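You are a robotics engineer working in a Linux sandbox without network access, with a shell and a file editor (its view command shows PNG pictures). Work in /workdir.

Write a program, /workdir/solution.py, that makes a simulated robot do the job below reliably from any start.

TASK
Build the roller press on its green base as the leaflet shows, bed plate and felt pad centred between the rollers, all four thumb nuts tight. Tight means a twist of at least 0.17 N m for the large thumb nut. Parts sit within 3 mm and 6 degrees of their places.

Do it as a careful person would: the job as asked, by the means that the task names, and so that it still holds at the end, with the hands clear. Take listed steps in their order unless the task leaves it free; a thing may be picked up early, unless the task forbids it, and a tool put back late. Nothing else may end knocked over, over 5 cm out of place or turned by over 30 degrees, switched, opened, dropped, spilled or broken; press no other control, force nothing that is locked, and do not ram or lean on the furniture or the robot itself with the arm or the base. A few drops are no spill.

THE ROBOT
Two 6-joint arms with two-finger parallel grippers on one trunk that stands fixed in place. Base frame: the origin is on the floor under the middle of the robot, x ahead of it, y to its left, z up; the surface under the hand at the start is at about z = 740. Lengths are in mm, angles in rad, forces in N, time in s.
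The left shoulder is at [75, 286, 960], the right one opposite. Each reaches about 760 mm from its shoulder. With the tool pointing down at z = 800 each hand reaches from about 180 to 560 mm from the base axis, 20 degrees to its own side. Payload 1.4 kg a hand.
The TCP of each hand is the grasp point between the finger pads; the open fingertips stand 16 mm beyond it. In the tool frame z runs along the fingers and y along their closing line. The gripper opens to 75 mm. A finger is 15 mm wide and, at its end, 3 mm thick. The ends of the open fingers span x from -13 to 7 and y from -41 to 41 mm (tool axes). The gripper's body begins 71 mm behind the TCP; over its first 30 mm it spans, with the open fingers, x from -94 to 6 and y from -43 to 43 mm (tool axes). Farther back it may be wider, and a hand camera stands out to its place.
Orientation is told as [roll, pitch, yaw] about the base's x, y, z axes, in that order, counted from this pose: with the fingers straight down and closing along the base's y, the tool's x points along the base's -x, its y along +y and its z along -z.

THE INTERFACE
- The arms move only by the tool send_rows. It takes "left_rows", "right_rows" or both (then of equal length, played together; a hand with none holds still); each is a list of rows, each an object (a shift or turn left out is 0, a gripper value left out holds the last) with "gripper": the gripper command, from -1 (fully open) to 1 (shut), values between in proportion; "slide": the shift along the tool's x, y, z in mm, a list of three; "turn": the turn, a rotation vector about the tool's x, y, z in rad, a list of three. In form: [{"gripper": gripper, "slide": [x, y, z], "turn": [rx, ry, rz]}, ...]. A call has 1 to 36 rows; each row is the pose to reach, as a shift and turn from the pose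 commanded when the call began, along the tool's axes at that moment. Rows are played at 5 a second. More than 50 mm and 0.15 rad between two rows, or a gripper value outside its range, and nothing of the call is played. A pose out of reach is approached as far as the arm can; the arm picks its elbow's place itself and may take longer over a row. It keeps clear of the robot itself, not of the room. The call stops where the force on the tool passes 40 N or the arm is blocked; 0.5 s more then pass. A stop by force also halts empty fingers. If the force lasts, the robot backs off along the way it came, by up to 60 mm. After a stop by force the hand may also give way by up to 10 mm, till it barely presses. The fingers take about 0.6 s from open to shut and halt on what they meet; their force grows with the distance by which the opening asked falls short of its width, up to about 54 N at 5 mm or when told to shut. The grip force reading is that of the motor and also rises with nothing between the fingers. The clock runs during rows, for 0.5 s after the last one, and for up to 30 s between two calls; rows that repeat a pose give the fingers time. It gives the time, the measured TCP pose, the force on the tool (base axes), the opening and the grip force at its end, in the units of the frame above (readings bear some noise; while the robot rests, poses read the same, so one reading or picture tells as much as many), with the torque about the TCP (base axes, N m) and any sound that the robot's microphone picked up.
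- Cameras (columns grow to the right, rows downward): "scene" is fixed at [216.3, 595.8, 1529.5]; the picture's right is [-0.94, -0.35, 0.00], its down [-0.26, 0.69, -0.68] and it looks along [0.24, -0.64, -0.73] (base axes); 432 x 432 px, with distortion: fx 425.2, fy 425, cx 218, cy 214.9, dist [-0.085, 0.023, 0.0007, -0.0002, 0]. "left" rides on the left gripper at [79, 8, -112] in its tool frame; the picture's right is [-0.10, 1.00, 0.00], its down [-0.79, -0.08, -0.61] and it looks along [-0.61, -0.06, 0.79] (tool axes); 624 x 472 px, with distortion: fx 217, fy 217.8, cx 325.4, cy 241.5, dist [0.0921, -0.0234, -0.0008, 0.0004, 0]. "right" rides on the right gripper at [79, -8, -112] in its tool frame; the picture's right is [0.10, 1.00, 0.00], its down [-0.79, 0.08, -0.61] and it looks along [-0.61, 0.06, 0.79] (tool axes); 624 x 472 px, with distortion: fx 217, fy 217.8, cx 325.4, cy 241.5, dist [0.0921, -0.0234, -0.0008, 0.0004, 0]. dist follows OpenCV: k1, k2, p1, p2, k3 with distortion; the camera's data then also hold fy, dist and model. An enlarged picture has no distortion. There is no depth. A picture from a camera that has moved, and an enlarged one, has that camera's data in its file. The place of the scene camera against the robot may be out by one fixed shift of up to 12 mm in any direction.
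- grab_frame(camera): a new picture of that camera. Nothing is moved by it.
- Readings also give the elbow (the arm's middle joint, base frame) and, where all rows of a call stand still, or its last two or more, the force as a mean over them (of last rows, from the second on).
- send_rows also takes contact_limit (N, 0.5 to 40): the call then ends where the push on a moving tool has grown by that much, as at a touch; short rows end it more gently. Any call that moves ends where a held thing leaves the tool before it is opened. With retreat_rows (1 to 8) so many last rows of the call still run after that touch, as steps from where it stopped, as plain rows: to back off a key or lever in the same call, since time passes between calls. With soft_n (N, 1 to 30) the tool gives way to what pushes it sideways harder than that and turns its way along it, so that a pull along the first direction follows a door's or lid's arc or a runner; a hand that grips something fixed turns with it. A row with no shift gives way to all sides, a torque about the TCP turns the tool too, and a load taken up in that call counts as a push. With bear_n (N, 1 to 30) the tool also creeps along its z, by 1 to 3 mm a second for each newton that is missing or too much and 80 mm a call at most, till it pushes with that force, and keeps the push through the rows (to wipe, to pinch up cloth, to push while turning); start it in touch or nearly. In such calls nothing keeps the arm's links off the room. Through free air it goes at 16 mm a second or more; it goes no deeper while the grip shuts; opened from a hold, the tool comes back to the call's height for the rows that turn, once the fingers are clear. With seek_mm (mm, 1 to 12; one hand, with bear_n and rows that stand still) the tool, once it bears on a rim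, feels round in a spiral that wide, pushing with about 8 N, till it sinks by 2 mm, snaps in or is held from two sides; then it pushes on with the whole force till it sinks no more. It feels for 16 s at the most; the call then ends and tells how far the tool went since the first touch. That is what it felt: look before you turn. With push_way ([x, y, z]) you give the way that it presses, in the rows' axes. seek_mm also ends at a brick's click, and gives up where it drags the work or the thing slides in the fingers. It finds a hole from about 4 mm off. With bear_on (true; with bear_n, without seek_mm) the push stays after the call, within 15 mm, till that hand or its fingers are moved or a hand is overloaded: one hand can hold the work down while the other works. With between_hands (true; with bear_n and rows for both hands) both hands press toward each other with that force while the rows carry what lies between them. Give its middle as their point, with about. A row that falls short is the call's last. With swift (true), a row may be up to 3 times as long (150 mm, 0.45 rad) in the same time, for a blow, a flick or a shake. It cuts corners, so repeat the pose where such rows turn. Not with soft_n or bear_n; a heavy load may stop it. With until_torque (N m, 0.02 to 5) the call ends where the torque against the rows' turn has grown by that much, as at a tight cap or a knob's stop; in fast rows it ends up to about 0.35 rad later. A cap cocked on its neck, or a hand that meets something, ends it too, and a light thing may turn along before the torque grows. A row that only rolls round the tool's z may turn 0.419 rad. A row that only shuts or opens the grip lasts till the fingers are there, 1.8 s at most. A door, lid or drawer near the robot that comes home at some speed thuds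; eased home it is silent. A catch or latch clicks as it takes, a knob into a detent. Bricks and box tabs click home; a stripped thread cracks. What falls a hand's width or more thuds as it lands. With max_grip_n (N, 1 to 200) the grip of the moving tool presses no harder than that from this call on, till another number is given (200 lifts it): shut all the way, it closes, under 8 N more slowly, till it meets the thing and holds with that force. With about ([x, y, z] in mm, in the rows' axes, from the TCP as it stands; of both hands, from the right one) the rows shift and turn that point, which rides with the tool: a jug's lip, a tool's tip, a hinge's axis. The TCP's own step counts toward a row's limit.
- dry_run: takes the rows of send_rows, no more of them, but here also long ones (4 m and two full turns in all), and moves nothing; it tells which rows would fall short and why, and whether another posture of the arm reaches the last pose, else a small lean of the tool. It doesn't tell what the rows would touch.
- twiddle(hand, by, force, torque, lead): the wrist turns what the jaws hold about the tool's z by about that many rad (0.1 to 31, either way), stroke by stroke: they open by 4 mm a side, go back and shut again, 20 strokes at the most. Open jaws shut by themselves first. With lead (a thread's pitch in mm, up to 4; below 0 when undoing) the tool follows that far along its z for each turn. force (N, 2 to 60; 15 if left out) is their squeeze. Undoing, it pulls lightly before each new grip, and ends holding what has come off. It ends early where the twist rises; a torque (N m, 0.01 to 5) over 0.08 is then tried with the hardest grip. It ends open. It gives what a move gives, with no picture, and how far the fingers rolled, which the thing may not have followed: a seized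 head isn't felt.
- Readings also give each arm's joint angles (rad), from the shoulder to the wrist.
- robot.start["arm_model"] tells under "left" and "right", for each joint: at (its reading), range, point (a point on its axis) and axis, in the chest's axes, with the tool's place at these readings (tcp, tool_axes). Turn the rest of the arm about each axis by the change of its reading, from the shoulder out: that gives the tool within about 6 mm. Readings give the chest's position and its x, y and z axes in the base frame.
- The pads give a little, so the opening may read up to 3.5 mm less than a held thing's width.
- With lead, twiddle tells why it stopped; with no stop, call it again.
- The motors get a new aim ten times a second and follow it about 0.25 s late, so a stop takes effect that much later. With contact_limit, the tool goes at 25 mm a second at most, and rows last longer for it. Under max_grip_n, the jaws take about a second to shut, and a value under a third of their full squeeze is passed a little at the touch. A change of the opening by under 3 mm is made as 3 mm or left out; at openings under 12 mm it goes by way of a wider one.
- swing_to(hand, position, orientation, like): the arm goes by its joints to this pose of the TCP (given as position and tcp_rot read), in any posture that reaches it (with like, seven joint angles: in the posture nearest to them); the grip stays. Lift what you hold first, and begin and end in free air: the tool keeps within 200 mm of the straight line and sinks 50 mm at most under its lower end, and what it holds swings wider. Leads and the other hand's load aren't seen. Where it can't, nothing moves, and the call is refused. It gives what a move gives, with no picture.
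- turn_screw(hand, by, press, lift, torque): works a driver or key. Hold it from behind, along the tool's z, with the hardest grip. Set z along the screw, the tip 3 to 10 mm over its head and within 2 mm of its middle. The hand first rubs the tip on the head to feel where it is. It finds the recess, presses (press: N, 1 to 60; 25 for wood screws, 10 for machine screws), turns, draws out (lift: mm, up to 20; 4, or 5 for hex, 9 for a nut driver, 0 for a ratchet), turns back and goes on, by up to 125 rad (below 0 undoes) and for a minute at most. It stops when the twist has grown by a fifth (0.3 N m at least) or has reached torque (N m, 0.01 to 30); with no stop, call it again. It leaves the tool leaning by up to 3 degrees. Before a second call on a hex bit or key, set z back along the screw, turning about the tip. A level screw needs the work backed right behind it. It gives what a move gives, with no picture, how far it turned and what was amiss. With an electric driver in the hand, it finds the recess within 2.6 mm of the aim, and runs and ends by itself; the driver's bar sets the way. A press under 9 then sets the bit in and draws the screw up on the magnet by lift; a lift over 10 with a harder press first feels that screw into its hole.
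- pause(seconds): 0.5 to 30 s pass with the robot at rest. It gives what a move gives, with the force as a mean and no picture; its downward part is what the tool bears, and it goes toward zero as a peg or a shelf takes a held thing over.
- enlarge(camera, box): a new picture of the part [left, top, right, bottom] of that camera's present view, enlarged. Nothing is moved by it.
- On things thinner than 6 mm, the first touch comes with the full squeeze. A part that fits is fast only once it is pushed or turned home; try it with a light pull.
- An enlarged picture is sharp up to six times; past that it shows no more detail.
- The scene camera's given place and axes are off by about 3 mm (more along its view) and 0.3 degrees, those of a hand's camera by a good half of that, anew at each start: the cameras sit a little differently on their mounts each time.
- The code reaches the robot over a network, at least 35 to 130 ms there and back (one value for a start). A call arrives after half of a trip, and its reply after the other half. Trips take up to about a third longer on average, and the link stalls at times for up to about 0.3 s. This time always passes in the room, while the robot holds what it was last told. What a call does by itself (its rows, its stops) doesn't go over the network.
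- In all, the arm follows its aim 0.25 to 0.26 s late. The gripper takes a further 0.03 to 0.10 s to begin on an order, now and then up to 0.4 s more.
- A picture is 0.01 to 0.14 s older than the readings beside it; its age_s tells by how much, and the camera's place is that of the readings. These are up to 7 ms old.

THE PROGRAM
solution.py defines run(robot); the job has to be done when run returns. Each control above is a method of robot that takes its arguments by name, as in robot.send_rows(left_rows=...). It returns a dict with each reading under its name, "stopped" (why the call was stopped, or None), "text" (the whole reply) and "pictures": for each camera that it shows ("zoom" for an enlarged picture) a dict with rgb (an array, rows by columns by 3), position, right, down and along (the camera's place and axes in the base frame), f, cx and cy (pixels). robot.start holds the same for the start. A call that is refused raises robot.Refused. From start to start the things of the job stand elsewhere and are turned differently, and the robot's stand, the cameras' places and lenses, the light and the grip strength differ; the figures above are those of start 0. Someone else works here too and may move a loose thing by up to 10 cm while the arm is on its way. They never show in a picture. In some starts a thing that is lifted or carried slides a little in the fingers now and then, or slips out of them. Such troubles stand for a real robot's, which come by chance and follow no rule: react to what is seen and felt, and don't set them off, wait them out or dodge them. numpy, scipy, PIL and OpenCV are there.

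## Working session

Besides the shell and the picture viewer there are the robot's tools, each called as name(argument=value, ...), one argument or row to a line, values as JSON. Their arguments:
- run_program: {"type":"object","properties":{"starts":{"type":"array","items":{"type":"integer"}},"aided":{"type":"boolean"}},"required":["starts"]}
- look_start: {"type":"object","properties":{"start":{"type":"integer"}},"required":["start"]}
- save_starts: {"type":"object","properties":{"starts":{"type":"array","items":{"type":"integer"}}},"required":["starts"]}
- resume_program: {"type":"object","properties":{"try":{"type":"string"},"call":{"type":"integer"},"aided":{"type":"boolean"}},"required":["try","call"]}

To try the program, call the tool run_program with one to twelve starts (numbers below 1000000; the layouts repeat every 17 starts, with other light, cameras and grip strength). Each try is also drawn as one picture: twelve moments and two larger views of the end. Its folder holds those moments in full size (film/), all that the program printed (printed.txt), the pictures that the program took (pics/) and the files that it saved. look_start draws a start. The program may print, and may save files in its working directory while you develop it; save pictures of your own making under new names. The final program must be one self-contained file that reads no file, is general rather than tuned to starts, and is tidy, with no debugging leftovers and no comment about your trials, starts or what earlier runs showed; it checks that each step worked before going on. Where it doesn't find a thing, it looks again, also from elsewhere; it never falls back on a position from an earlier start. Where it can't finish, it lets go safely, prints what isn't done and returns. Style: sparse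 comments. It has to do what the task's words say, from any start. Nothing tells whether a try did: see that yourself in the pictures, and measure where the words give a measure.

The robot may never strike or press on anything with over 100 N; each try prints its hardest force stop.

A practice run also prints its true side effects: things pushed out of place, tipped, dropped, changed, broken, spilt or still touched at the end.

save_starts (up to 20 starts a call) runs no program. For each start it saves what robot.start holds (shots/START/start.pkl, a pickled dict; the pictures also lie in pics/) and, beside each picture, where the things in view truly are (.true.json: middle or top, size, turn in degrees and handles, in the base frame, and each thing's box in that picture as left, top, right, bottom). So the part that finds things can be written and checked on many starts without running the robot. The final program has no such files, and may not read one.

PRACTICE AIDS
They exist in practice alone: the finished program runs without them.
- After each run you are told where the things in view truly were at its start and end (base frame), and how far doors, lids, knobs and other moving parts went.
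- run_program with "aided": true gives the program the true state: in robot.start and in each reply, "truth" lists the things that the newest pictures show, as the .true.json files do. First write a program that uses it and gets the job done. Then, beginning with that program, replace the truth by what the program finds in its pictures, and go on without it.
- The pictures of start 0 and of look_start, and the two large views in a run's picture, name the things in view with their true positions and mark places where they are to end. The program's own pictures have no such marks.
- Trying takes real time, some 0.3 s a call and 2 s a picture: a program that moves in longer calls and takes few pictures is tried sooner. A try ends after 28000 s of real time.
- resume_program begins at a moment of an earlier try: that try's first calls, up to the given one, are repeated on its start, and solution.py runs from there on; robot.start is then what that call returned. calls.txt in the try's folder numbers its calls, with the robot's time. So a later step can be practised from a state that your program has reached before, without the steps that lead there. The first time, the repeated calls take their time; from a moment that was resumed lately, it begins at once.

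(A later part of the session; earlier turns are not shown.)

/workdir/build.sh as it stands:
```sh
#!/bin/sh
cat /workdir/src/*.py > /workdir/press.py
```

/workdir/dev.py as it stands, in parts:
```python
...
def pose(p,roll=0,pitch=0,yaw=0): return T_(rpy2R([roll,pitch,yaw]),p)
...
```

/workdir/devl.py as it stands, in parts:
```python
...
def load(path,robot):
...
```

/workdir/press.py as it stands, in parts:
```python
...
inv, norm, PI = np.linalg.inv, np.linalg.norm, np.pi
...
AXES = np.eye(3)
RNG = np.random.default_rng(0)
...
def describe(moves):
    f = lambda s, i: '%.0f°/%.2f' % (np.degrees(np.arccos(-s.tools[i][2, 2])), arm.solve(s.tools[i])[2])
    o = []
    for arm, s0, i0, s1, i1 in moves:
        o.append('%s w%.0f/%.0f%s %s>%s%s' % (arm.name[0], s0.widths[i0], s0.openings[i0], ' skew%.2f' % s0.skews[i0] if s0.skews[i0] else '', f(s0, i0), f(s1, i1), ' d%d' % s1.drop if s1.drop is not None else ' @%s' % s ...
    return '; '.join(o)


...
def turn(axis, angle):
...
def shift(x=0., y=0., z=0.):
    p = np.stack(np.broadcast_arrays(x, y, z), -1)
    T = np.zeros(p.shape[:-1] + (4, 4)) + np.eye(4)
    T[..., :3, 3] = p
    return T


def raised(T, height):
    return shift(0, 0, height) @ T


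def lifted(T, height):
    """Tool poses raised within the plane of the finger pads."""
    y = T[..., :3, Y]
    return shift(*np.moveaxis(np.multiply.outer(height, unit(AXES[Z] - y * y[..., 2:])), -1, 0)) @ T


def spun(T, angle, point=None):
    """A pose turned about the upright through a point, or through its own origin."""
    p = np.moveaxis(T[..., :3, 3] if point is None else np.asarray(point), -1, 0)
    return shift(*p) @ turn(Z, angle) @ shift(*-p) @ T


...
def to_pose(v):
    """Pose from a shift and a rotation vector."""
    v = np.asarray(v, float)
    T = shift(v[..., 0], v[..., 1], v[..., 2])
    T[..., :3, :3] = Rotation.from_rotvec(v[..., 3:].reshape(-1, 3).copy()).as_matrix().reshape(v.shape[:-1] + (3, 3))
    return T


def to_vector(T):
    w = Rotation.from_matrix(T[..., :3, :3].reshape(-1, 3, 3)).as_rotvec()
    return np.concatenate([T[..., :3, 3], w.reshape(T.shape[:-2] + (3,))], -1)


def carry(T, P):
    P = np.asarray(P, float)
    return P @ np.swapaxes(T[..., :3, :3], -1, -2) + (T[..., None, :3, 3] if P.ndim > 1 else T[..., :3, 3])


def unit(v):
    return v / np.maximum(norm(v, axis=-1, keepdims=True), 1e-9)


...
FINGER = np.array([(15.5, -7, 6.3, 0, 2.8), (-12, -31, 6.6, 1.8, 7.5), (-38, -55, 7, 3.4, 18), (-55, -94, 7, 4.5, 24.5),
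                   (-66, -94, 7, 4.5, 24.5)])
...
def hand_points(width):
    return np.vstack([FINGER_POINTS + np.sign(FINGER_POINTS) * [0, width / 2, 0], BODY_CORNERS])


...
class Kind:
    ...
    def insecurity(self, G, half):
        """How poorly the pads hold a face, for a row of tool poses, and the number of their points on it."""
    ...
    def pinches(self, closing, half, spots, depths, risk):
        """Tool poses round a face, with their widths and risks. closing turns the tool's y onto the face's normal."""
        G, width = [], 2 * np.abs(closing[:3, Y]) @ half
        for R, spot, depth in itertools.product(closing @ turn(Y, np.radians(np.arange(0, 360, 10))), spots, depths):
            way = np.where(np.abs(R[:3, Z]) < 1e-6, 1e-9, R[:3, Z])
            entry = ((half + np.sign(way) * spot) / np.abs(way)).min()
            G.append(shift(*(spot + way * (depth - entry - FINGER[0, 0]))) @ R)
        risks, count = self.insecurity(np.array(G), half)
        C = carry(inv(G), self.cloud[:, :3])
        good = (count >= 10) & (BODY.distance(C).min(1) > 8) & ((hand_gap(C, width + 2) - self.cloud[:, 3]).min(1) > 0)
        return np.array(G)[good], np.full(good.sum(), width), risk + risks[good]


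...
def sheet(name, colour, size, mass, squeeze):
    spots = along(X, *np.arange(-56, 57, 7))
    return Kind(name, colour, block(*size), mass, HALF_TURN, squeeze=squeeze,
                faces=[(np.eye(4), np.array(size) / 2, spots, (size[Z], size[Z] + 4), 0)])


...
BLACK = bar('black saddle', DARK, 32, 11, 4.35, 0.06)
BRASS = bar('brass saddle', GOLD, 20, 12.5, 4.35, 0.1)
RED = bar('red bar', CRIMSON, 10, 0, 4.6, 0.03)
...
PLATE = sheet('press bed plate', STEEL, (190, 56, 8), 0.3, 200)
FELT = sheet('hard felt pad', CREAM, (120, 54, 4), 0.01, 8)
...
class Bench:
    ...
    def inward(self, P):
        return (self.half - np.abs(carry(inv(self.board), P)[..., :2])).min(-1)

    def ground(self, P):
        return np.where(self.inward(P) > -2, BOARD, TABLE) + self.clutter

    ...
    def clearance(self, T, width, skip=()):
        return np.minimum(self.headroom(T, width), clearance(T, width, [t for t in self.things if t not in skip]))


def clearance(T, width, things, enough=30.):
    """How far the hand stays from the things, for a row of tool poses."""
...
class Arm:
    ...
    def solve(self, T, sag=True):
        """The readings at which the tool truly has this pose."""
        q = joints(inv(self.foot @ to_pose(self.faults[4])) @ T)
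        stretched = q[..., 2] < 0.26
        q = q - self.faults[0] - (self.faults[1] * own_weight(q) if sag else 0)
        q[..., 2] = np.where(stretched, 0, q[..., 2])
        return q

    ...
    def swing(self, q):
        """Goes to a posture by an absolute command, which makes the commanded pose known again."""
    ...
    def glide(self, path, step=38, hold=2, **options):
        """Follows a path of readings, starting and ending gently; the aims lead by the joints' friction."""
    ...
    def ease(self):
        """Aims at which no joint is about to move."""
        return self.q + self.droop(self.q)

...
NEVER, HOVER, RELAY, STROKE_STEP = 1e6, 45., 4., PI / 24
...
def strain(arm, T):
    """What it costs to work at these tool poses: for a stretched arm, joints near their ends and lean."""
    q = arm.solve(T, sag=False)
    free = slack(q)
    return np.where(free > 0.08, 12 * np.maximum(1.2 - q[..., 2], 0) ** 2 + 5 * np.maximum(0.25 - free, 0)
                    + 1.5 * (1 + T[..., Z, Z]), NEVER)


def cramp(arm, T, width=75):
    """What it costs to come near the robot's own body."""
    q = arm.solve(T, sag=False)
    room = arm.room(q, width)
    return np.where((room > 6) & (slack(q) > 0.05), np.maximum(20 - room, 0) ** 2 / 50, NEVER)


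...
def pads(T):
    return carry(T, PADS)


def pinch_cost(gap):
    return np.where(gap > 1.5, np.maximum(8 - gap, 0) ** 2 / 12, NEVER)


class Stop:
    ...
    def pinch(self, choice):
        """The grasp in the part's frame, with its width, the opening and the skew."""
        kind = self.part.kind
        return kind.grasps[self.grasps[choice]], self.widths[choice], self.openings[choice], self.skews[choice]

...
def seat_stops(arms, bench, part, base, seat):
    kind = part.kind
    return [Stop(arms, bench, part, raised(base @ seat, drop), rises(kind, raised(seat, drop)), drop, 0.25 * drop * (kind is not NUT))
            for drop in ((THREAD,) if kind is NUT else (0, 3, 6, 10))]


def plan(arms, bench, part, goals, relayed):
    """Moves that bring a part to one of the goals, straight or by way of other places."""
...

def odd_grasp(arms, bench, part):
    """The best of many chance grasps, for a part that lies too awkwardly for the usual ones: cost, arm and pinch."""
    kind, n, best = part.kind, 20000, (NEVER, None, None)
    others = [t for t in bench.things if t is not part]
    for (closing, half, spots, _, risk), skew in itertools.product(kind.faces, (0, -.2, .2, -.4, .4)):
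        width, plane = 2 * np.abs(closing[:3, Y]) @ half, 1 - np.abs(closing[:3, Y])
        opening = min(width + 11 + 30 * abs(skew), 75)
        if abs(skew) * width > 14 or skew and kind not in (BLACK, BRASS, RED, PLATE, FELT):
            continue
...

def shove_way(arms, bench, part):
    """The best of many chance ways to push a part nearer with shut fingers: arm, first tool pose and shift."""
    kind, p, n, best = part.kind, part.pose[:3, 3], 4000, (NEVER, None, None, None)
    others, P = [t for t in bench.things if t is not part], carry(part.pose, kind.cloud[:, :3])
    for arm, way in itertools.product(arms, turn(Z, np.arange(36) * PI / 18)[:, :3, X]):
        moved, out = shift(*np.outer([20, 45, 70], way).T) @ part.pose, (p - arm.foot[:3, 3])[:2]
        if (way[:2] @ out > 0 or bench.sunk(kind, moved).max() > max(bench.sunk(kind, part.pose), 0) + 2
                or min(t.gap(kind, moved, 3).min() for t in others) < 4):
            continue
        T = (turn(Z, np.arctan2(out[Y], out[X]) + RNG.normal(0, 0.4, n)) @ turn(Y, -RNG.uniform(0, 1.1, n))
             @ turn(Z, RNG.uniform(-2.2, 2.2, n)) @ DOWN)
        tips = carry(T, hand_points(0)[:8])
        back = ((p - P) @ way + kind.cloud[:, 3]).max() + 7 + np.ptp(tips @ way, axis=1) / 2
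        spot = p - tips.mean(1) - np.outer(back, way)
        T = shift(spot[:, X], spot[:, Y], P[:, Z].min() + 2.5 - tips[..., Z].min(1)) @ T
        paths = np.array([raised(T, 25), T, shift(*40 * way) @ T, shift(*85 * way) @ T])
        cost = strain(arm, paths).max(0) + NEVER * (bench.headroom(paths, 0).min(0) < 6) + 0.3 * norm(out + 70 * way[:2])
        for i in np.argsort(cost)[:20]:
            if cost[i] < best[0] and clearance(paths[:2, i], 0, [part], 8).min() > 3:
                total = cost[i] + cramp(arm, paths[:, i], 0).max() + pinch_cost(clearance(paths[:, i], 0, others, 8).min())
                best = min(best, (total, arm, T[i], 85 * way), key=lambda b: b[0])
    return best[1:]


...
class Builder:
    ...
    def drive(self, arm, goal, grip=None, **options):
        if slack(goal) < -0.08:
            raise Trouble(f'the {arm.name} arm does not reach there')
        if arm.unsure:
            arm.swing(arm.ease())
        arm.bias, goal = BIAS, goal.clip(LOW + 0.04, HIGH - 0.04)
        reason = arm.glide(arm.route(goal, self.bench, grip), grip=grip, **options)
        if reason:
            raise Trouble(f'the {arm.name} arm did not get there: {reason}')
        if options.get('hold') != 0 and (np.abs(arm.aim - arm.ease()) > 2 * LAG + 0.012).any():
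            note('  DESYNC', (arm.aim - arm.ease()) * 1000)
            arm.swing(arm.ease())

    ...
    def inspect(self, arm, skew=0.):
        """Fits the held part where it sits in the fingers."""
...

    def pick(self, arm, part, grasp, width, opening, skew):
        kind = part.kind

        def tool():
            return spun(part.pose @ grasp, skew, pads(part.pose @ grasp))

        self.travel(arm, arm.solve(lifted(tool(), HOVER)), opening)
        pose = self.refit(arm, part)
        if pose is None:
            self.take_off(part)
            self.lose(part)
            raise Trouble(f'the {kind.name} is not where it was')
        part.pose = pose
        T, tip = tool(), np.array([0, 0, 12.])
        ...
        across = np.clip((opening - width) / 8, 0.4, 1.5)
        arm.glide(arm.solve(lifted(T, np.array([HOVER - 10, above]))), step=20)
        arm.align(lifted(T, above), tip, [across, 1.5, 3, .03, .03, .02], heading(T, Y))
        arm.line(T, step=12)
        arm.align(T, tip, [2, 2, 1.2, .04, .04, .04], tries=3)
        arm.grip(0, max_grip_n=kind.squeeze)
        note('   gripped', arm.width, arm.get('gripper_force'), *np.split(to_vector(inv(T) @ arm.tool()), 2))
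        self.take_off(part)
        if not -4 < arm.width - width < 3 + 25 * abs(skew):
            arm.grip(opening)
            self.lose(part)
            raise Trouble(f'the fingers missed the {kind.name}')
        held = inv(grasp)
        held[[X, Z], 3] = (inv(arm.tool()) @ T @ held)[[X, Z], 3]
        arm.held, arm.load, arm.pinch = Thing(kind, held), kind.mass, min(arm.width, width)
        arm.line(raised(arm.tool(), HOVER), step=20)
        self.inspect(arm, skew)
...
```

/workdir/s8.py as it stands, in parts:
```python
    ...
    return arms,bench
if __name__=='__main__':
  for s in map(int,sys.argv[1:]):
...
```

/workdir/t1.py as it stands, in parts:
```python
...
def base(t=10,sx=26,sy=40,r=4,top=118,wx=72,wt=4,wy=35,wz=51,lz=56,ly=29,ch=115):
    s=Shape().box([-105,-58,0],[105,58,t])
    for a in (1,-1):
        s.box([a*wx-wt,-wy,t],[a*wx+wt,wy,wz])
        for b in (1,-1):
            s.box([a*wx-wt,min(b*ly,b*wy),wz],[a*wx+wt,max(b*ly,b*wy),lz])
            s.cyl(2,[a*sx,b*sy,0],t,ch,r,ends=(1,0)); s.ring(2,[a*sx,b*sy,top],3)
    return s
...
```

View /workdir/tmp/m.png

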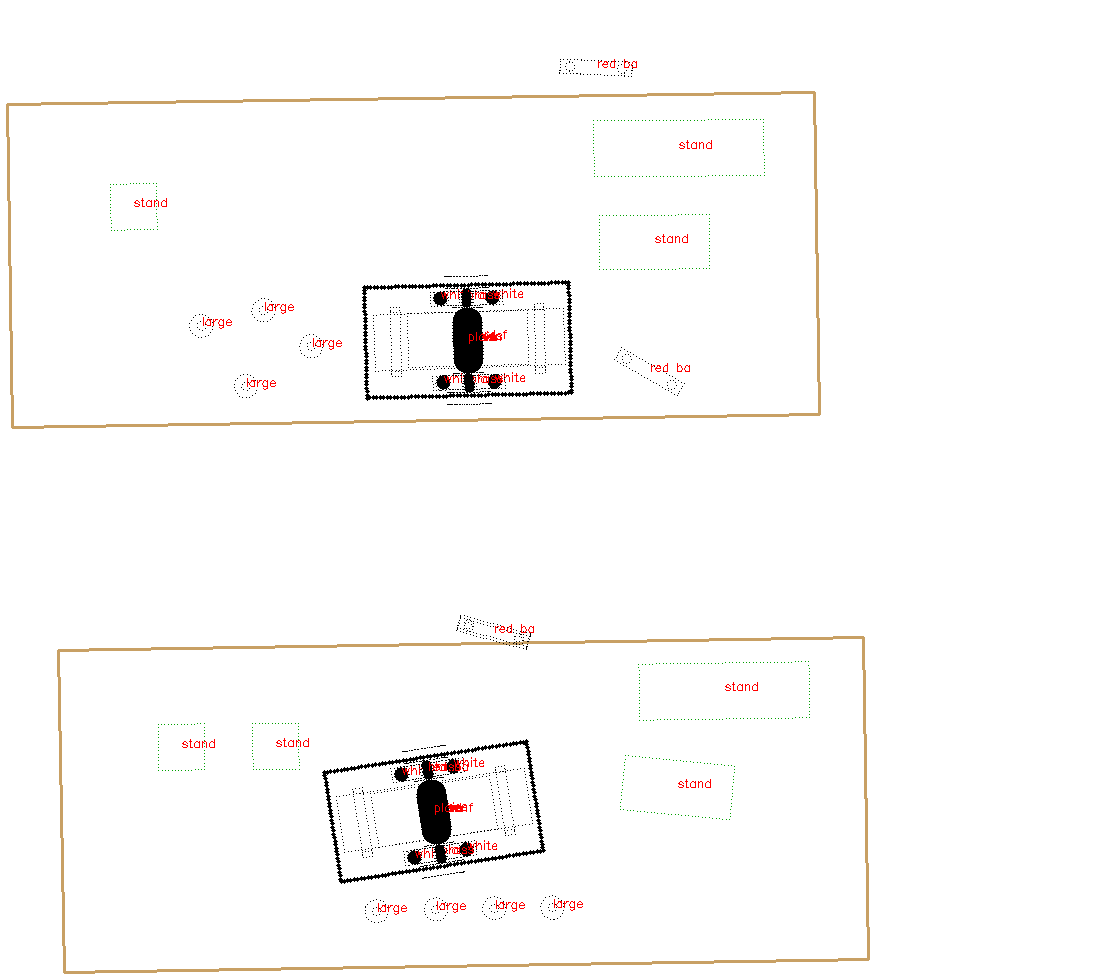

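```bash
cd /workdir; cat >> tmp/ed.py <<'E'
def sub(p,old,new,n=1):
    s=open(p).read(); assert s.count(old)>=1,(p,old); open(p,'w').write(s.replace(old,new,n))
def between(p,a,b):
    s=open(p).read(); i=s.index(a); return s[i:s.index(b,i)]
a,c,d,e,f,g,h=('/workdir/src/'+n+'.py' for n in 'a_geometry c_vision d_models e_arm f_planner g_finding h_builder'.split())
E
python - <<'E'
exec(open('tmp/ed.py').read())
sub(h,"            arm.swing(arm.ease())\n\n","            arm.swing(arm.ease())\n            arm.glide([goal])\n\n")
sub(f,between(f,'def odd_grasp(','def shove_way('),'''def twisted(T, twist, point):
    """Poses turned by rotation vectors about points."""
    p = np.moveaxis(point, -1, 0)
    return shift(*p) @ to_pose(np.concatenate([0 * twist, twist], -1)) @ shift(*-p) @ T


def odd_grasp(arms, bench, part):
    """The best of many chance grasps, for a part that lies too awkwardly for the usual ones: cost, arm and pinch.
    The fingers may close askew or aslant, and so turn the part their way."""
    kind, n, best = part.kind, 20000, (NEVER, None, None)
    others, sunk = [t for t in bench.things if t is not part], max(bench.sunk(kind, part.pose), 0)
    for (closing, half, spots, _, risk), skew in itertools.product(kind.faces, (0, -.2, .2, -.4, .4, -.6, .6, -.8, .8, -1, 1)):
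        width, plane = 2 * np.abs(closing[:3, Y]) @ half, 1 - np.abs(closing[:3, Y])
        opening = min(width / np.cos(skew) + 11 + 24 * abs(np.tan(skew)), 75)
        if abs(skew) * width > 14 or skew and kind not in (BLACK, BRASS, RED, PLATE, FELT):
            continue
        tips = (spots[RNG.integers(len(spots), size=n)] + RNG.uniform(-1, 1, (n, 3)) * np.minimum(half + 9, 24)) * plane
        G = shift(*tips.T) @ closing @ turn(Y, RNG.uniform(-PI, PI, n)) @ shift(0, 0, -FINGER[0, 0])
        twins = kind.twins[RNG.integers(len(kind.twins), size=n)]
        keep = (part.pose @ twins @ G)[:, Z, Z] < -0.45
        G, twins = G[keep], twins[keep]
        T = part.pose @ twins @ G
        tilt = (RNG.uniform(-7, 7, len(T)) / opening - T[:, Z, Y]) * (RNG.uniform(size=len(T)) < 0.7)
        tilt = np.clip(tilt, -6 / width, 6 / width)
        poor, count = kind.insecurity(inv(part.pose @ twins) @ raised(T, 1 + np.abs(tilt) * width / 2), half)
        cost = risk + 1.5 * poor + NEVER * (count < 4) + 0.15 * width * (abs(skew) + np.abs(tilt)) + (skew != 0)
        twists = turn(Z, skew) @ to_pose(np.c_[0 * T[:, 0, :3], tilt[:, None] * unit(np.cross(T[:, :3, Y], AXES[Z]))])
        twists = to_vector(twists)[:, 3:]
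        T = twisted(T, twists, pads(T))
        strains = np.array([np.maximum(strain(arm, T), strain(arm, lifted(T, HOVER))) for arm in arms])
        points = np.vstack([hand_points(opening), hand_points(width)[:32]])
        H = carry(T, points)
        room = (H[..., Z] - bench.ground(H) - np.clip(-0.06 * points[:, Z], 0, 3)).min(1)
        cost += strains.min(0) + np.where(room > -0.5, 0.4 * np.maximum(2.5 - room, 0) ** 2, NEVER)
        for i in np.argsort(cost)[:300]:
            if cost[i] < best[0]:
                arm, path = arms[strains[:, i].argmin()], lifted(T[i], np.array([0, 8, HOVER]))
                turned = spun(part.pose, skew * np.array([0.5, 1]), pads(T[i]))
                gap = clearance(path, opening, [part], 8).min()
                if gap > 1 and bench.sunk(kind, turned).max() < sunk + 2 and (
                        not skew or min(t.gap(kind, turned, 3).min() for t in others) > 2):
                    total = (cost[i] + cramp(arm, path, opening).max() + 0.3 * max(4 - gap, 0)
                             + pinch_cost(clearance(path, opening, others, 8).min()))
                    best = min(best, (total, arm, (twins[i] @ G[i], width, opening, twists[i])), key=lambda b: b[0])
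    return best


''')
sub(f,'''        """The grasp in the part's frame, with its width, the opening and the skew."""
''','''        """The grasp in the part's frame, with its width, the opening and the turn that the fingers give the part."""
''')
sub(f,"self.openings[choice], self.skews[choice]","self.openings[choice], self.skews[choice] * AXES[Z]")
sub(h,'''opening, skew):
        kind = part.kind

        def tool():
            return spun(part.pose @ grasp, skew, pads(part.pose @ grasp))
''','''opening, twist):
        kind, skew = part.kind, twist[Z]

        def tool():
            return twisted(part.pose @ grasp, twist, pads(part.pose @ grasp))
''')
sub(h,"3 + 25 * abs(skew):","3 + 25 * norm(twist):")
sub(d,"spots, (size[Z], size[Z] + 4), 0)])","spots, size[Z] + np.array([-4, -0.7, 1, 4]), 0)])")
sub(d,"good = (count >= 10) &","good = (count >= min(10, 3 * half.min())) &")
E
./build.sh; cat > t8.py <<'E'
from devl import *
def rep(b,t):
    t0=time.process_time(); cost,arm,pinch=odd_grasp(b.arms,b.bench,t)
    if arm is None: print(t.kind.name,'NONE',round(time.process_time()-t0,1)); return
    T=t.pose@pinch[0]; T=twisted(T,pinch[3],pads(T))
    print(t.kind.name,t.pose[:3,3].round(),round(cost,1),arm.name,'w',pinch[1],round(pinch[2]),pinch[3].round(2),'lean',round(np.degrees(np.arccos(-T[Z,Z]))),arm.solve(T).round(2),carry(pinch[0],[0,0,15.5]).round(),round(time.process_time()-t0,1))
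if __name__=='__main__':
  for s,ck,kind in ((14,'s12c',RED),(15,'fail',RED),(0,'fail',PLATE)):
    b=load(f'runs/042_start{s}/{ck}.ck',None)
    for t in b.bench.things:
        if t.kind is kind and t not in b.built and t.pose[X,3]>600:
            for k in range(3): rep(b,t)
  print(len(PLATE.grasps),len(FELT.grasps))
E
python t8.py
```

```text
Traceback (most recent call last):
  File "/workdir/t8.py", line 1, in <module>
    from devl import *
  File "/workdir/devl.py", line 3, in <module>
    from press import *
  File "/workdir/press.py", line 671, in <module>
    PLATE = sheet('press bed plate', STEEL, (190, 56, 8), 0.3, 200)
  File "/workdir/press.py", line 656, in sheet
    return Kind(name, colour, block(*size), mass, HALF_TURN, squeeze=squeeze,
  File "/workdir/press.py", line 601, in __init__
    self.grasps, self.widths, self.risks = (np.concatenate(c) for c in zip(*(self.pinches(*f) for f in self.faces if f[3])))
                                                                       ~~~^^^^^^^^^^^^^^^^^^^^^^^^^^^^^^^^^^^^^^^^^^^^^^^^^
  File "/workdir/press.py", line 601, in <genexpr>
    self.grasps, self.widths, self.risks = (np.concatenate(c) for c in zip(*(self.pinches(*f) for f in self.faces if f[3])))
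                                                                                                                     ~^^^
ValueError: The truth value of an array with more than one element is ambiguous. Use a.any() or a.all()
```

```bash
cd /workdir; sed -i 's/for f in self.faces if f\[3\])/for f in self.faces if len(f[3]))/' src/d_models.py; ./build.sh; python t8.py
```

```text
red bar NONE 1.3
red bar NONE 1.3
red bar NONE 1.3
red bar NONE 1.3
red bar NONE 1.3
red bar NONE 1.3
press bed plate [ 625. -267.  758.] 11.3 right w 56.0 73 [-0.01 -0.11 -0.2 ] lean 33 [-0.16  1.36  0.67  1.   -0.59  1.61] [25. -0. -1.] 0.3
press bed plate [ 625. -267.  758.] 11.0 right w 56.0 73 [-0.01 -0.09 -0.2 ] lean 28 [-0.14  1.37  0.62  1.06 -0.51  1.63] [22. -0. -1.] 0.3
press bed plate [ 625. -267.  758.] 11.7 right w 56.0 73 [-0.01 -0.1  -0.2 ] lean 34 [-0.15  1.36  0.67  0.99 -0.61  1.62] [32. -0. -1.] 0.4
1898 1788
```

```bash
cd /workdir; cat > t9.py <<'E'
from t8 import *
import inspect
src=inspect.getsource(odd_grasp).replace("        for i in np.argsort(cost)[:300]:","""        A,B,C=count>=4,strains.min(0)<NEVER,room>-.5
        ok=np.flatnonzero(A&B&C); print(width,skew,len(T),A.sum(),B.sum(),C.sum(),'AB',(A&B).sum(),'AC',(A&C).sum(),'ABC',len(ok), 'maxroom',room[A&B].max(initial=-99).round(1), np.sort(clearance(T[ok],opening,[part],8))[::-1][:3], [round(bench.sunk(kind,spun(part.pose, skew * np.array([0.5, 1]), pads(T[i]))).max()-sunk,1) for i in ok[:4]])
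        for i in np.argsort(cost)[:300]:""")
exec(src)
for s,ck,kind in ((14,'s12c',RED),(15,'fail',RED)):
    b=load(f'runs/042_start{s}/{ck}.ck',None)
    t=[t for t in b.bench.things if t.kind is kind and t not in b.built and t.pose[X,3]>600][0]
    print([a.faults[0].round(3) for a in b.arms]); odd_grasp(b.arms,b.bench,t)
E
python t9.py | sed 's/np.float64//g'
```

```text
[array([ 0.015,  0.004, -0.015,  0.022, -0.006, -0.017]), array([ 0.015,  0.003, -0.   , -0.032, -0.014, -0.059])]
14.0 0 6987 4193 0 2461 AB 0 AC 471 ABC 0 maxroom -99.0 [] []
14.0 -0.2 7019 4079 0 2638 AB 0 AC 502 ABC 0 maxroom -99.0 [] []
14.0 0.2 7048 4097 0 2611 AB 0 AC 488 ABC 0 maxroom -99.0 [] []
14.0 -0.4 6997 4145 21 2492 AB 8 AC 468 ABC 0 maxroom -36.4 [] []
14.0 0.4 7014 4097 0 2575 AB 0 AC 485 ABC 0 maxroom -99.0 [] []
14.0 -0.6 6986 4208 186 2341 AB 117 AC 369 ABC 0 maxroom -14.0 [] []
14.0 0.6 7036 4286 0 2303 AB 0 AC 343 ABC 0 maxroom -99.0 [] []
14.0 -0.8 6989 4209 299 2172 AB 174 AC 264 ABC 0 maxroom -3.2 [] []
14.0 0.8 7050 4256 35 1924 AB 14 AC 160 ABC 0 maxroom -31.9 [] []
14.0 -1 7054 4249 391 2154 AB 240 AC 256 ABC 0 maxroom -1.0 [] []
14.0 1 6994 4223 129 1769 AB 71 AC 114 ABC 0 maxroom -29.2 [] []
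72.0 0 6938 2998 250 2542 AB 84 AC 247 ABC 0 maxroom -14.1 [] []
10.0 0 0 0 0 0 AB 0 AC 0 ABC 0 maxroom -99.0 [] []
10.0 -0.2 0 0 0 0 AB 0 AC 0 ABC 0 maxroom -99.0 [] []
10.0 0.2 0 0 0 0 AB 0 AC 0 ABC 0 maxroom -99.0 [] []
10.0 -0.4 0 0 0 0 AB 0 AC 0 ABC 0 maxroom -99.0 [] []
10.0 0.4 0 0 0 0 AB 0 AC 0 ABC 0 maxroom -99.0 [] []
10.0 -0.6 0 0 0 0 AB 0 AC 0 ABC 0 maxroom -99.0 [] []
10.0 0.6 0 0 0 0 AB 0 AC 0 ABC 0 maxroom -99.0 [] []
10.0 -0.8 0 0 0 0 AB 0 AC 0 ABC 0 maxroom -99.0 [] []
10.0 0.8 0 0 0 0 AB 0 AC 0 ABC 0 maxroom -99.0 [] []
10.0 -1 0 0 0 0 AB 0 AC 0 ABC 0 maxroom -99.0 [] []
10.0 1 0 0 0 0 AB 0 AC 0 ABC 0 maxroom -99.0 [] []
[array([ 0.011,  0.001,  0.001,  0.031, -0.005, -0.01 ]), array([ 0.015,  0.016, -0.002, -0.003, -0.007,  0.04 ])]
14.0 0 6890 3925 109 1684 AB 59 AC 33 ABC 0 maxroom -8.0 [] []
14.0 -0.2 6901 3979 231 1570 AB 132 AC 27 ABC 0 maxroom -9.8 [] []
14.0 0.2 6692 3802 17 1575 AB 8 AC 23 ABC 0 maxroom -19.5 [] []
14.0 -0.4 6832 3827 368 1542 AB 223 AC 7 ABC 0 maxroom -5.0 [] []
14.0 0.4 6807 3896 296 1462 AB 180 AC 12 ABC 0 maxroom -9.5 [] []
14.0 -0.6 6856 3786 559 1564 AB 354 AC 7 ABC 0 maxroom -2.3 [] []
14.0 0.6 6863 3836 399 1386 AB 223 AC 7 ABC 0 maxroom -6.7 [] []
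14.0 -0.8 6787 3854 590 1498 AB 356 AC 1 ABC 0 maxroom -4.7 [] []
14.0 0.8 6946 4022 562 1215 AB 328 AC 0 ABC 0 maxroom -6.0 [] []
14.0 -1 6844 3830 636 1465 AB 378 AC 8 ABC 0 maxroom -2.7 [] []
14.0 1 6952 3940 737 1132 AB 420 AC 0 ABC 0 maxroom -5.1 [] []
72.0 0 7072 3125 975 1882 AB 417 AC 25 ABC 1 maxroom -0.1 [1.501] [(0.0)]
10.0 0 0 0 0 0 AB 0 AC 0 ABC 0 maxroom -99.0 [] []
10.0 -0.2 0 0 0 0 AB 0 AC 0 ABC 0 maxroom -99.0 [] []
10.0 0.2 0 0 0 0 AB 0 AC 0 ABC 0 maxroom -99.0 [] []
10.0 -0.4 0 0 0 0 AB 0 AC 0 ABC 0 maxroom -99.0 [] []
10.0 0.4 0 0 0 0 AB 0 AC 0 ABC 0 maxroom -99.0 [] []
10.0 -0.6 0 0 0 0 AB 0 AC 0 ABC 0 maxroom -99.0 [] []
10.0 0.6 0 0 0 0 AB 0 AC 0 ABC 0 maxroom -99.0 [] []
10.0 -0.8 0 0 0 0 AB 0 AC 0 ABC 0 maxroom -99.0 [] []
10.0 0.8 0 0 0 0 AB 0 AC 0 ABC 0 maxroom -99.0 [] []
10.0 -1 0 0 0 0 AB 0 AC 0 ABC 0 maxroom -99.0 [] []
10.0 1 0 0 0 0 AB 0 AC 0 ABC 0 maxroom -99.0 [] []
```

```bash
cd /workdir; ls runs/*/p.ck | tr '\n' ' '; python - <<'E'
import json,glob
for s in range(17):
    seen={}
    for f in sorted(glob.glob(f'/workdir/shots/{s}/pics/*.true.json')):
        for t in json.load(open(f))['things']: seen[(t['name'],tuple(round(c) for c in t['centre']))]=t
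    p=[t for t in seen.values() if 'plate' in t['name']][0]['centre']
    print(s,'edge',p[0]+57,[(t['name'][:5],t['centre'],t['yaw'],t['tilt']) for t in seen.values() if t['name'].split()[0] in('red','white','black','brass') and (t['centre'][0]>p[0]+20 or t['tilt'] not in (0,90))])
E
```

```text
runs/035_start3/p.ck runs/035_start7/p.ck runs/035_start8/p.ck runs/042_start0/p.ck runs/042_start1/p.ck runs/042_start10/p.ck runs/042_start13/p.ck runs/042_start14/p.ck runs/042_start15/p.ck runs/042_start3/p.ck runs/042_start5/p.ck runs/042_start6/p.ck 0 edge 677.0 [('black', [334.0, 269.0, 762.0], 20.0, 10), ('white', [681.0, -317.0, 752.0], -172.0, 0)]
1 edge 627.0 []
2 edge 677.0 [('white', [693.0, -292.0, 752.0], 36.0, 0)]
3 edge 627.0 []
4 edge 577.0 [('black', [241.0, 302.0, 763.0], 1.0, 13), ('white', [599.0, -169.0, 752.0], 45.0, 0)]
5 edge 577.0 [('brass', [245.0, 371.0, 758.0], 170.0, 13), ('white', [586.0, -202.0, 752.0], -167.0, 0)]
6 edge 577.0 [('red b', [590.0, -6.0, 745.0], -69.0, 0)]
7 edge 627.0 []
8 edge 577.0 [('black', [230.0, 185.0, 761.0], 47.0, 11), ('red b', [585.0, -124.0, 745.0], 90.0, 0)]
9 edge 577.0 [('red b', [568.0, 59.0, 754.0], -157.0, 0)]
10 edge 627.0 [('black', [285.0, 167.0, 762.0], 25.0, 11), ('red b', [600.0, 24.0, 754.0], 73.0, 0), ('black', [283.0, 254.0, 762.0], -149.0, 11)]
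11 edge 577.0 [('black', [237.0, 242.0, 763.0], -174.0, 11)]
12 edge 677.0 [('black', [331.0, 172.0, 761.0], -56.0, 12), ('red b', [665.0, 67.0, 754.0], 165.0, 0)]
13 edge 627.0 [('red b', [647.0, -38.0, 745.0], -96.0, 0), ('white', [637.0, -171.0, 752.0], 109.0, 0)]
14 edge 677.0 [('black', [342.0, 219.0, 764.0], 164.0, 13), ('brass', [341.0, 454.0, 756.0], 109.0, 21), ('red b', [698.0, -46.0, 745.0], -93.0, 0), ('black', [339.0, 385.0, 763.0], -14.0, 12), ('white', [681.0, -136.0, 752.0], 161.0, 0)]
15 edge 627.0 [('black', [287.0, 313.0, 763.0], 175.0, 11), ('red b', [630.0, 55.0, 751.0], 74.0, 20)]
16 edge 677.0 [('black', [331.0, 163.0, 762.0], -144.0, 10)]
```

```bash
cd /workdir; cat > t9.py <<'E'
from t8 import *
b=load('runs/042_start14/s12c.ck',None)
t=[t for t in b.bench.things if t.kind is RED and t not in b.built and t.pose[X,3]>600][0]
seat=STEPS[12][1]
for x,y,yaw in ((702,-36,87),(702,-100,87),(702,-160,87),(702,-220,87),(692,-160,87),(692,-160,100),(692,-160,75),(712,-160,60),(712,-160,120),(720,-100,20)):
    t.pose=shift(x,y,745)@turn(Z,np.radians(yaw)); print(x,y,yaw,b.bench.inward(carry(t.pose,RED.corners)).max().round(),end=' | ')
    c,m=plan(b.arms,b.bench,t,seat_stops(b.arms,b.bench,t,b.base.pose,seat),True); print(round(c,1),describe(m)); print('    ',end=''); rep(b,t)
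E
python t9.py | sed 's/np.float64//g'
```

```text
702 -36 87 -18.0 | 1000000.0 
    red bar NONE 1.3
702 -100 87 -17.0 | 1000000.0 
    red bar [ 702. -100.  745.] 15.0 right w 14.0 74 [ 0.  0. -1.] lean 45 [ 0.24  1.38  0.63  0.38 -0.18 -0.12] [-5.  0.  3.] 1.3
702 -160 87 -16.0 | 1000000.0 
    red bar [ 702. -160.  745.] 9.8 right w 72.0 75 [0. 0. 0.] lean 43 [0.24 1.32 0.73 0.39 0.22 0.3 ] [0. 0. 2.] 1.3
702 -220 87 -16.0 | 21.4 r w72/75 40°/0.76>40°/1.90 @[ 430. -195.  754.]; r w14/38 20°/2.11>20°/1.13 d3
    red bar [ 702. -220.  745.] 7.6 right w 72.0 75 [0. 0. 0.] lean 44 [0.14 1.24 0.93 0.23 0.15 0.22] [-0. -4.  1.] 1.3
692 -160 87 -6.0 | 1000000.0 
    red bar [ 692. -160.  745.] 9.8 right w 72.0 75 [0. 0. 0.] lean 43 [0.25 1.25 0.88 0.31 0.22 0.3 ] [0. 1. 3.] 1.3
692 -160 100 -3.0 | 1000000.0 
    red bar [ 692. -160.  745.] 7.1 right w 72.0 75 [-0. -0.  0.] lean 47 [0.21 1.19 1.05 0.1  0.05 0.1 ] [-0. -5.  2.] 1.4
692 -160 75 1.0 | 1000000.0 
    red bar [ 692. -160.  745.] 11.3 right w 72.0 75 [0. 0. 0.] lean 45 [0.28 1.35 0.69 0.43 0.39 0.48] [-0. -9.  2.] 1.4
712 -160 60 -11.0 | 1000000.0 
    red bar [ 712. -160.  745.] 7.5 right w 14.0 36 [ 0.   0.  -0.4] lean 47 [ 0.1   1.3   0.81  0.29 -0.38 -0.31] [-16.   0.   1.] 1.4
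712 -160 120 -12.0 | 1000000.0 
    red bar [ 712. -160.  745.] 10.2 right w 72.0 75 [0. 0. 0.] lean 46 [ 0.14  1.35  0.71  0.34 -0.25 -0.19] [0. 0. 1.] 1.4
720 -100 20 -8.0 | 1000000.0 
    red bar [ 720. -100.  745.] 8.6 right w 14.0 30 [-0.03 -0.02  0.2 ] lean 47 [ 0.24  1.32  0.78  0.24 -0.18 -0.16] [-18.   0.   1.] 1.4
```

```bash
cd /workdir; for s in 1 10; do ./lg 042_start$s 5 | awk '/STEP tighten/{p=1} /STEP (deliver|centre)/{p=0} p' | grep -E "strokes|pull|TRUTH|stroke " | awk '/stroke /{last=$0; next} {if(last)print last; last=""; print}' | sed -E 's/TRUTH tight/T/' | awk '/ T \[/{ if ($0 ~ /-?(25|26|27)[.0-9]* -?(41|42|43)/) printf "%s", $0; nl=1; next} {if(nl)print ""; nl=0; print}' | cut -c1-170; done | sed -E 's/ +/ /g' | head -90
```

```text
 strokes left 3.53 8
 stroke 29.98 23.0 [-3.6 3 -3.6] [-0.16, 0.07, -0.07]
 pull 40 [0.14, -0.05, 0.07] [7 18 -23 -12 7 78]
 stroke 30.5 22.8 [-1.7 -1.2 -5.1] [-0.21, -0.15, -0.07]
 pull 40 [-0.1, -0.22, 0.14] [1 17 -24 -9 14 81]
 stroke 30.76 22.8 [-0.3 -0.4 -5.6] [-0.11, -0.04, -0.13]
 pull 40 [0.07, -0.01, 0.13] [-2 26 -39 2 16 99]
 stroke 31.02 22.8 [0.2 -0.5 -5.9] [-0.27, -0.21, -0.07]
 pull 40 [0.12, 0.05, 0.21] [-4 23 -29 -2 32 99]
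 pull 200 [0.18, 0.1, 0.23] [-5 24 -31 0 32 101]
 stroke 31.29 22.8 [1 1.1 -5.7] [-0.23, -0.18, -0.08]
 pull 40 [-0.04, 0.11, 0.45] [-1 23 -43 -4 6 153]
 T [26 42 107] 60.0 0
 strokes left 3.53 8
 stroke 32.07 22.8 [1.8 1.9 -6.7] [-0.17, -0.16, -0.05]
 pull 40 [0.06, -0.11, 0.8] [3 17 -30 -9 18 162]
 T [26 42 107] 60.0 0
 strokes left 3.53 0
 stroke 38.62 22.6 [-0.9 -0.7 -1.6] [0.15, 0.04, -0.28]
 pull 40 [-0.14, -0.19, 0.33] [-9 33 -37 24 12 111]
 pull 200 [0.1, -0.12, 0.58] [-10 27 -30 10 6 143]
 T [26 42 107] 60.0 0
 strokes left 3.53 0
 stroke 38.35 22.6 [0.8 1.5 -2.1] [0.07, 0.29, -0.21]
 pull 40 [-0.12, -0.22, 0.29] [-8 30 -27 13 -10 109]
 pull 200 [0.06, -0.18, 0.62] [-11 25 -23 4 -4 144]
 T [26 42 107] 60.0 0
 strokes left 1.05 8
 stroke 34.16 22.6 [-0.6 3 1.3] [-0.08, 0.05, -0.27]
 pull 40 [0.08, 0.06, 0.29] [-5 18 1 -12 16 85]
 pull 200 [0.1, 0.0, 0.22] [-4 16 -18 -9 17 74]
 stroke 34.43 22.8 [-0.9 1.2 -3.4] [-0.19, 0.02, -0.17]
 pull 40 [0.12, 0.05, 0.21] [-4 13 -10 1 16 79]
 pull 200 [0.13, -0.14, 0.26] [-4 17 -19 -5 18 84]
 stroke 34.69 22.8 [2 0.9 -3.8] [-0.08, 0.02, -0.29]
 pull 40 [0.07, 0.08, 0.34] [-5 11 -8 -13 22 110]
 T [26 42 107] 180.0 0
 strokes left 1.05 8
 stroke 37.31 22.6 [-1.8 3.2 -3.7] [-0.03, 0.07, -0.24]
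 pull 40 [-0.04, -0.05, 0.23] [-3 20 -10 -3 18 74]
 pull 200 [0.14, 0.06, 0.47] [-7 -18 -20 -1 14 90]
 T [26 42 107] 180.0 0
 strokes left 1.05 0
 stroke 38.88 22.6 [2.3 1.6 -4] [-0.13, 0.04, -0.24]
 pull 40 [0.04, -0.11, 0.21] [-10 15 -15 12 7 88]
 pull 200 [0.13, -0.04, 0.45] [-15 8 -7 3 3 113]
 T [26 42 107] 180.0 0
 strokes left 1.05 0
 stroke 38.62 22.6 [1.4 1.4 -1.2] [-0.09, 0.01, -0.24]
 pull 40 [0.1, -0.05, 0.18] [-11 17 -20 12 4 78]
 stroke 38.88 22.8 [-0.5 1.9 -3.1] [-0.09, -0.01, -0.23]
 pull 40 [0.09, -0.04, 0.23] [-10 14 -17 14 9 96]
 pull 200 [-0.06, 0.0, 0.63] [-17 15 -21 -1 5 141]
 T [26 42 107] 180.0 0
 strokes left 3.27 8
 stroke 27.75 22.5 [-1 0.5 -4.4] [-0.2, 0.01, -0.09]
 pull 40 [0.14, 0.07, 0.17] [-1 12 -17 -7 6 60]
 stroke 28.14 22.8 [-0.2 -1.4 -5.9] [-0.18, -0.2, -0.12]
 pull 40 [0.14, 0.13, 0.19] [-3 30 -50 19 13 83]
 stroke 28.54 22.8 [-1.6 -2.8 -8.7] [-0.08, 0.03, -0.05]
 pull 40 [0.17, 0.1, 0.49] [-3 23 -35 -1 31 149]
 strokes left 3.53 8
 stroke 29.06 22.5 [4.8 2.6 -4.1] [-0.2, -0.12, -0.07]
 pull 40 [-0.07, -0.26, 0.48] [-1 14 -27 -2 6 103]
 T [-25.7 42.6 108] -33.0 0
 strokes left 3.53 0
 stroke 39.79 22.8 [1.6 -0.1 -2.2] [-0.16, -0.05, -0.24]
 pull 40 [0.04, -0.07, 0.34] [-6 26 -37 24 10 115]
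 T [-25.7 42.6 108] -33.0 0
 strokes left 3.53 0
 stroke 39.27 22.5 [1.5 0.5 -1.8] [-0.18, -0.22, -0.14]
 pull 40 [0.06, 0.0, 0.34] [-1 28 -42 20 2 158]
 T [-25.7 42.6 108] -33.0 0
 strokes left 3.27 8
 stroke 29.19 22.8 [-0.7 0.2 -5.4] [-0.19, -0.13, -0.06]
 pull 40 [0.0, 0.05, 0.36] [-0 15 -31 -7 11 119]
 T [-25.7 42.6 108] -33.0 0
 strokes left 3.53 8
 stroke 29.58 22.5 [2.9 2.1 -4.4] [-0.21, -0.25, -0.08]
 pull 40 [-0.12, -0.36, 0.5] [-3 19 -34 -2 2 121]
 T [-25.7 42.6 108] 254.0 0
 strokes left 1.05 0
 stroke 40.06 22.8 [-0.1 1.8 -4.6] [-0.12, -0.03, -0.18]
 pull 40 [0.13, 0.07, 0.21] [-11 13 -21 16 4 75]
 pull 200 [0.25, 0.03, 0.45] [-13 7 -12 2 5 103]
 T [-25.7 42.6 108] 254.0 0
 strokes left 1.05 1
 stroke 39.53 22.8 [0.6 1.4 -3.5] [-0.09, -0.03, -0.22]
 pull 40 [0.06, 0.01, 0.22] [-11 19 -31 -3 4 83]
 pull 200 [0.04, -0.01, 0.84] [-19 10 -20 -3 2 152]
```

```bash
cd /workdir; for s in 1 6 10; do echo == $s; ./lg 042_start$s 5 | awk '/STEP deliver large/{p=1} p' | grep -E "STEP tighten|TRUTH (tight|released)" | sed -E 's/TRUTH (t|r)[a-z]*/\1/; s/ +/ /g' | tr '\n' ' ' | sed 's/STEP tighten/\n/g' | cut -c1-260; echo; done; ./lg 042_start10 5 | awk '/STEP tighten/{n++} n==2' | grep -E "stroke|pull|STOP" | cut -c1-110
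```

```text
== 1
 r [26 42 114] 262.0 0 
 1429.0  t [26 42 107] 60.0 0  r [26 42 107] 60.0 0 
 1654.1  t [26 42 107] 60.0 0  r [26 42 107] 60.0 0 
 1820.2  t [26 42 107] 60.0 0  r [26 42 107] 60.0 0 
 2182.4  t [26 42 107] 60.0 0 
 2325.7  t [26 42 107] 180.0 0 
 2409.9  t [26 42 107] 180.0 0 
 2471.8  t [26 42 107] 180.0 0 
 2502.3  t [26 42 107] 180.0 0  r [0.3 42 30] 180.0 0  r [0.3 42 30] 180.0 0  r [-0.3 -41 30] 0.0 0  r [-0 2 40] 0.0 27  r [14 1.2 59] 0.0 0  r [2 0 65] 1.0 0  r [25.3 41.4 58] -41.0 0  r [-25.7 42.6 58] -21.0 0  r [26.3 41.5 58] -41.0 0  r [-25.7 42.6 58] -21
 1374.5  r [-25.7 42.6 114] 218.0 0 
 1555.0  t [-25.7 42.6 108] -33.0 0  r [-25.7 42.6 108] -33.0 0 
 1702.0  t [-25.7 42.6 108] -33.0 0  r [-25.7 42.6 108] -33.0 0 
 1871.8  t [-25.7 42.6 108] -33.0 0 
 2004.8  t [-25.7 42.6 108] -33.0 0 
 2031.7  t [-25.7 42.6 108] 254.0 0 
 2057.8  t [-25.7 42.6 108] 254.0 0 
 2090.6  t [-25.7 42.6 108] 254.0 0  r [-0.9 -41.4 30] -181.0 0  r [-0.3 42 30] 179.0 0  r [-0.7 -42 30] 180.0 0  r [-0.3 42 30] 179.0 0  r [-1.1 -3 40] -1.0 25  r [1 -0 59] 0.0 0  r [0 1 65] 0.0 0  r [25.7 41.6 58] 268.0 0  r [-25.3 41.4 58] -20.0 0  r [25.7 

== 6

 1341.9 
 1523.5  r [26.3 -41.5 114] 165.0 0 
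 1707.7  t [26.3 -41.5 107] 136.0 0  r [26.3 -41.5 107] 136.0 0 
 1899.5  t [26.3 -41.5 107] 136.0 0 
 2219.9  t [26.3 -41.5 107] 136.0 0 
 2253.2  t [26.3 -41.5 107] 136.0 0 
 2284.4  t [26.3 -41.5 107] 136.0 0 
 2307.3  t [26.3 -41.5 107] 136.0 0 

== 10

 1374.5  r [-25.7 42.6 114] 218.0 0 
 1555.0  t [-25.7 42.6 108] -33.0 0  r [-25.7 42.6 108] -33.0 0 
 1702.0  t [-25.7 42.6 108] -33.0 0  r [-25.7 42.6 108] -33.0 0 
 1871.8  t [-25.7 42.6 108] -33.0 0 
 2004.8  t [-25.7 42.6 108] -33.0 0 
 2031.7  t [-25.7 42.6 108] 254.0 0 
 2057.8  t [-25.7 42.6 108] 254.0 0 
 2090.6  t [-25.7 42.6 108] 254.0 0 

 strokes left 3.53 8
    stroke 3.53 22.8 [-0.1 -0.5 -1.6] [-0.04, -0.04, 0.08]
    stroke 7.07 22.8 [0.7 -0.3 -1.7] [-0.04, -0.08, 0.09]
    stroke 10.6 23.1 [0.4 -0.4 -2.7] [-0.16, -0.26, 0.05]
    stroke 14.14 22.8 [0.2 0.1 -3.1] [-0.02, 0.14, 0.04]
    stroke 17.67 22.8 [0.8 0 -3.3] [0.03, 0.01, 0.05]
    stroke 21.21 22.8 [0.5 -0.2 -3.1] [0.04, -0.01, 0.08]
    stroke 24.74 23.1 [0.4 0 -4] [0.03, 0.17, 0.07]
    stroke 28.27 22.5 [-0.1 -0.8 -4] [-0.04, -0.21, 0.11]
  STOPPED stopped in row 4 (left hand): the torque grew by the amount asked; the [-0.3 0.8 1.1 1.2 -0.1 -1] []
    stroke 29.06 22.5 [4.8 2.6 -4.1] [-0.2, -0.12, -0.07]
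    pull 40 [-0.07, -0.26, 0.48] [-1 14 -27 -2 6 103]
```

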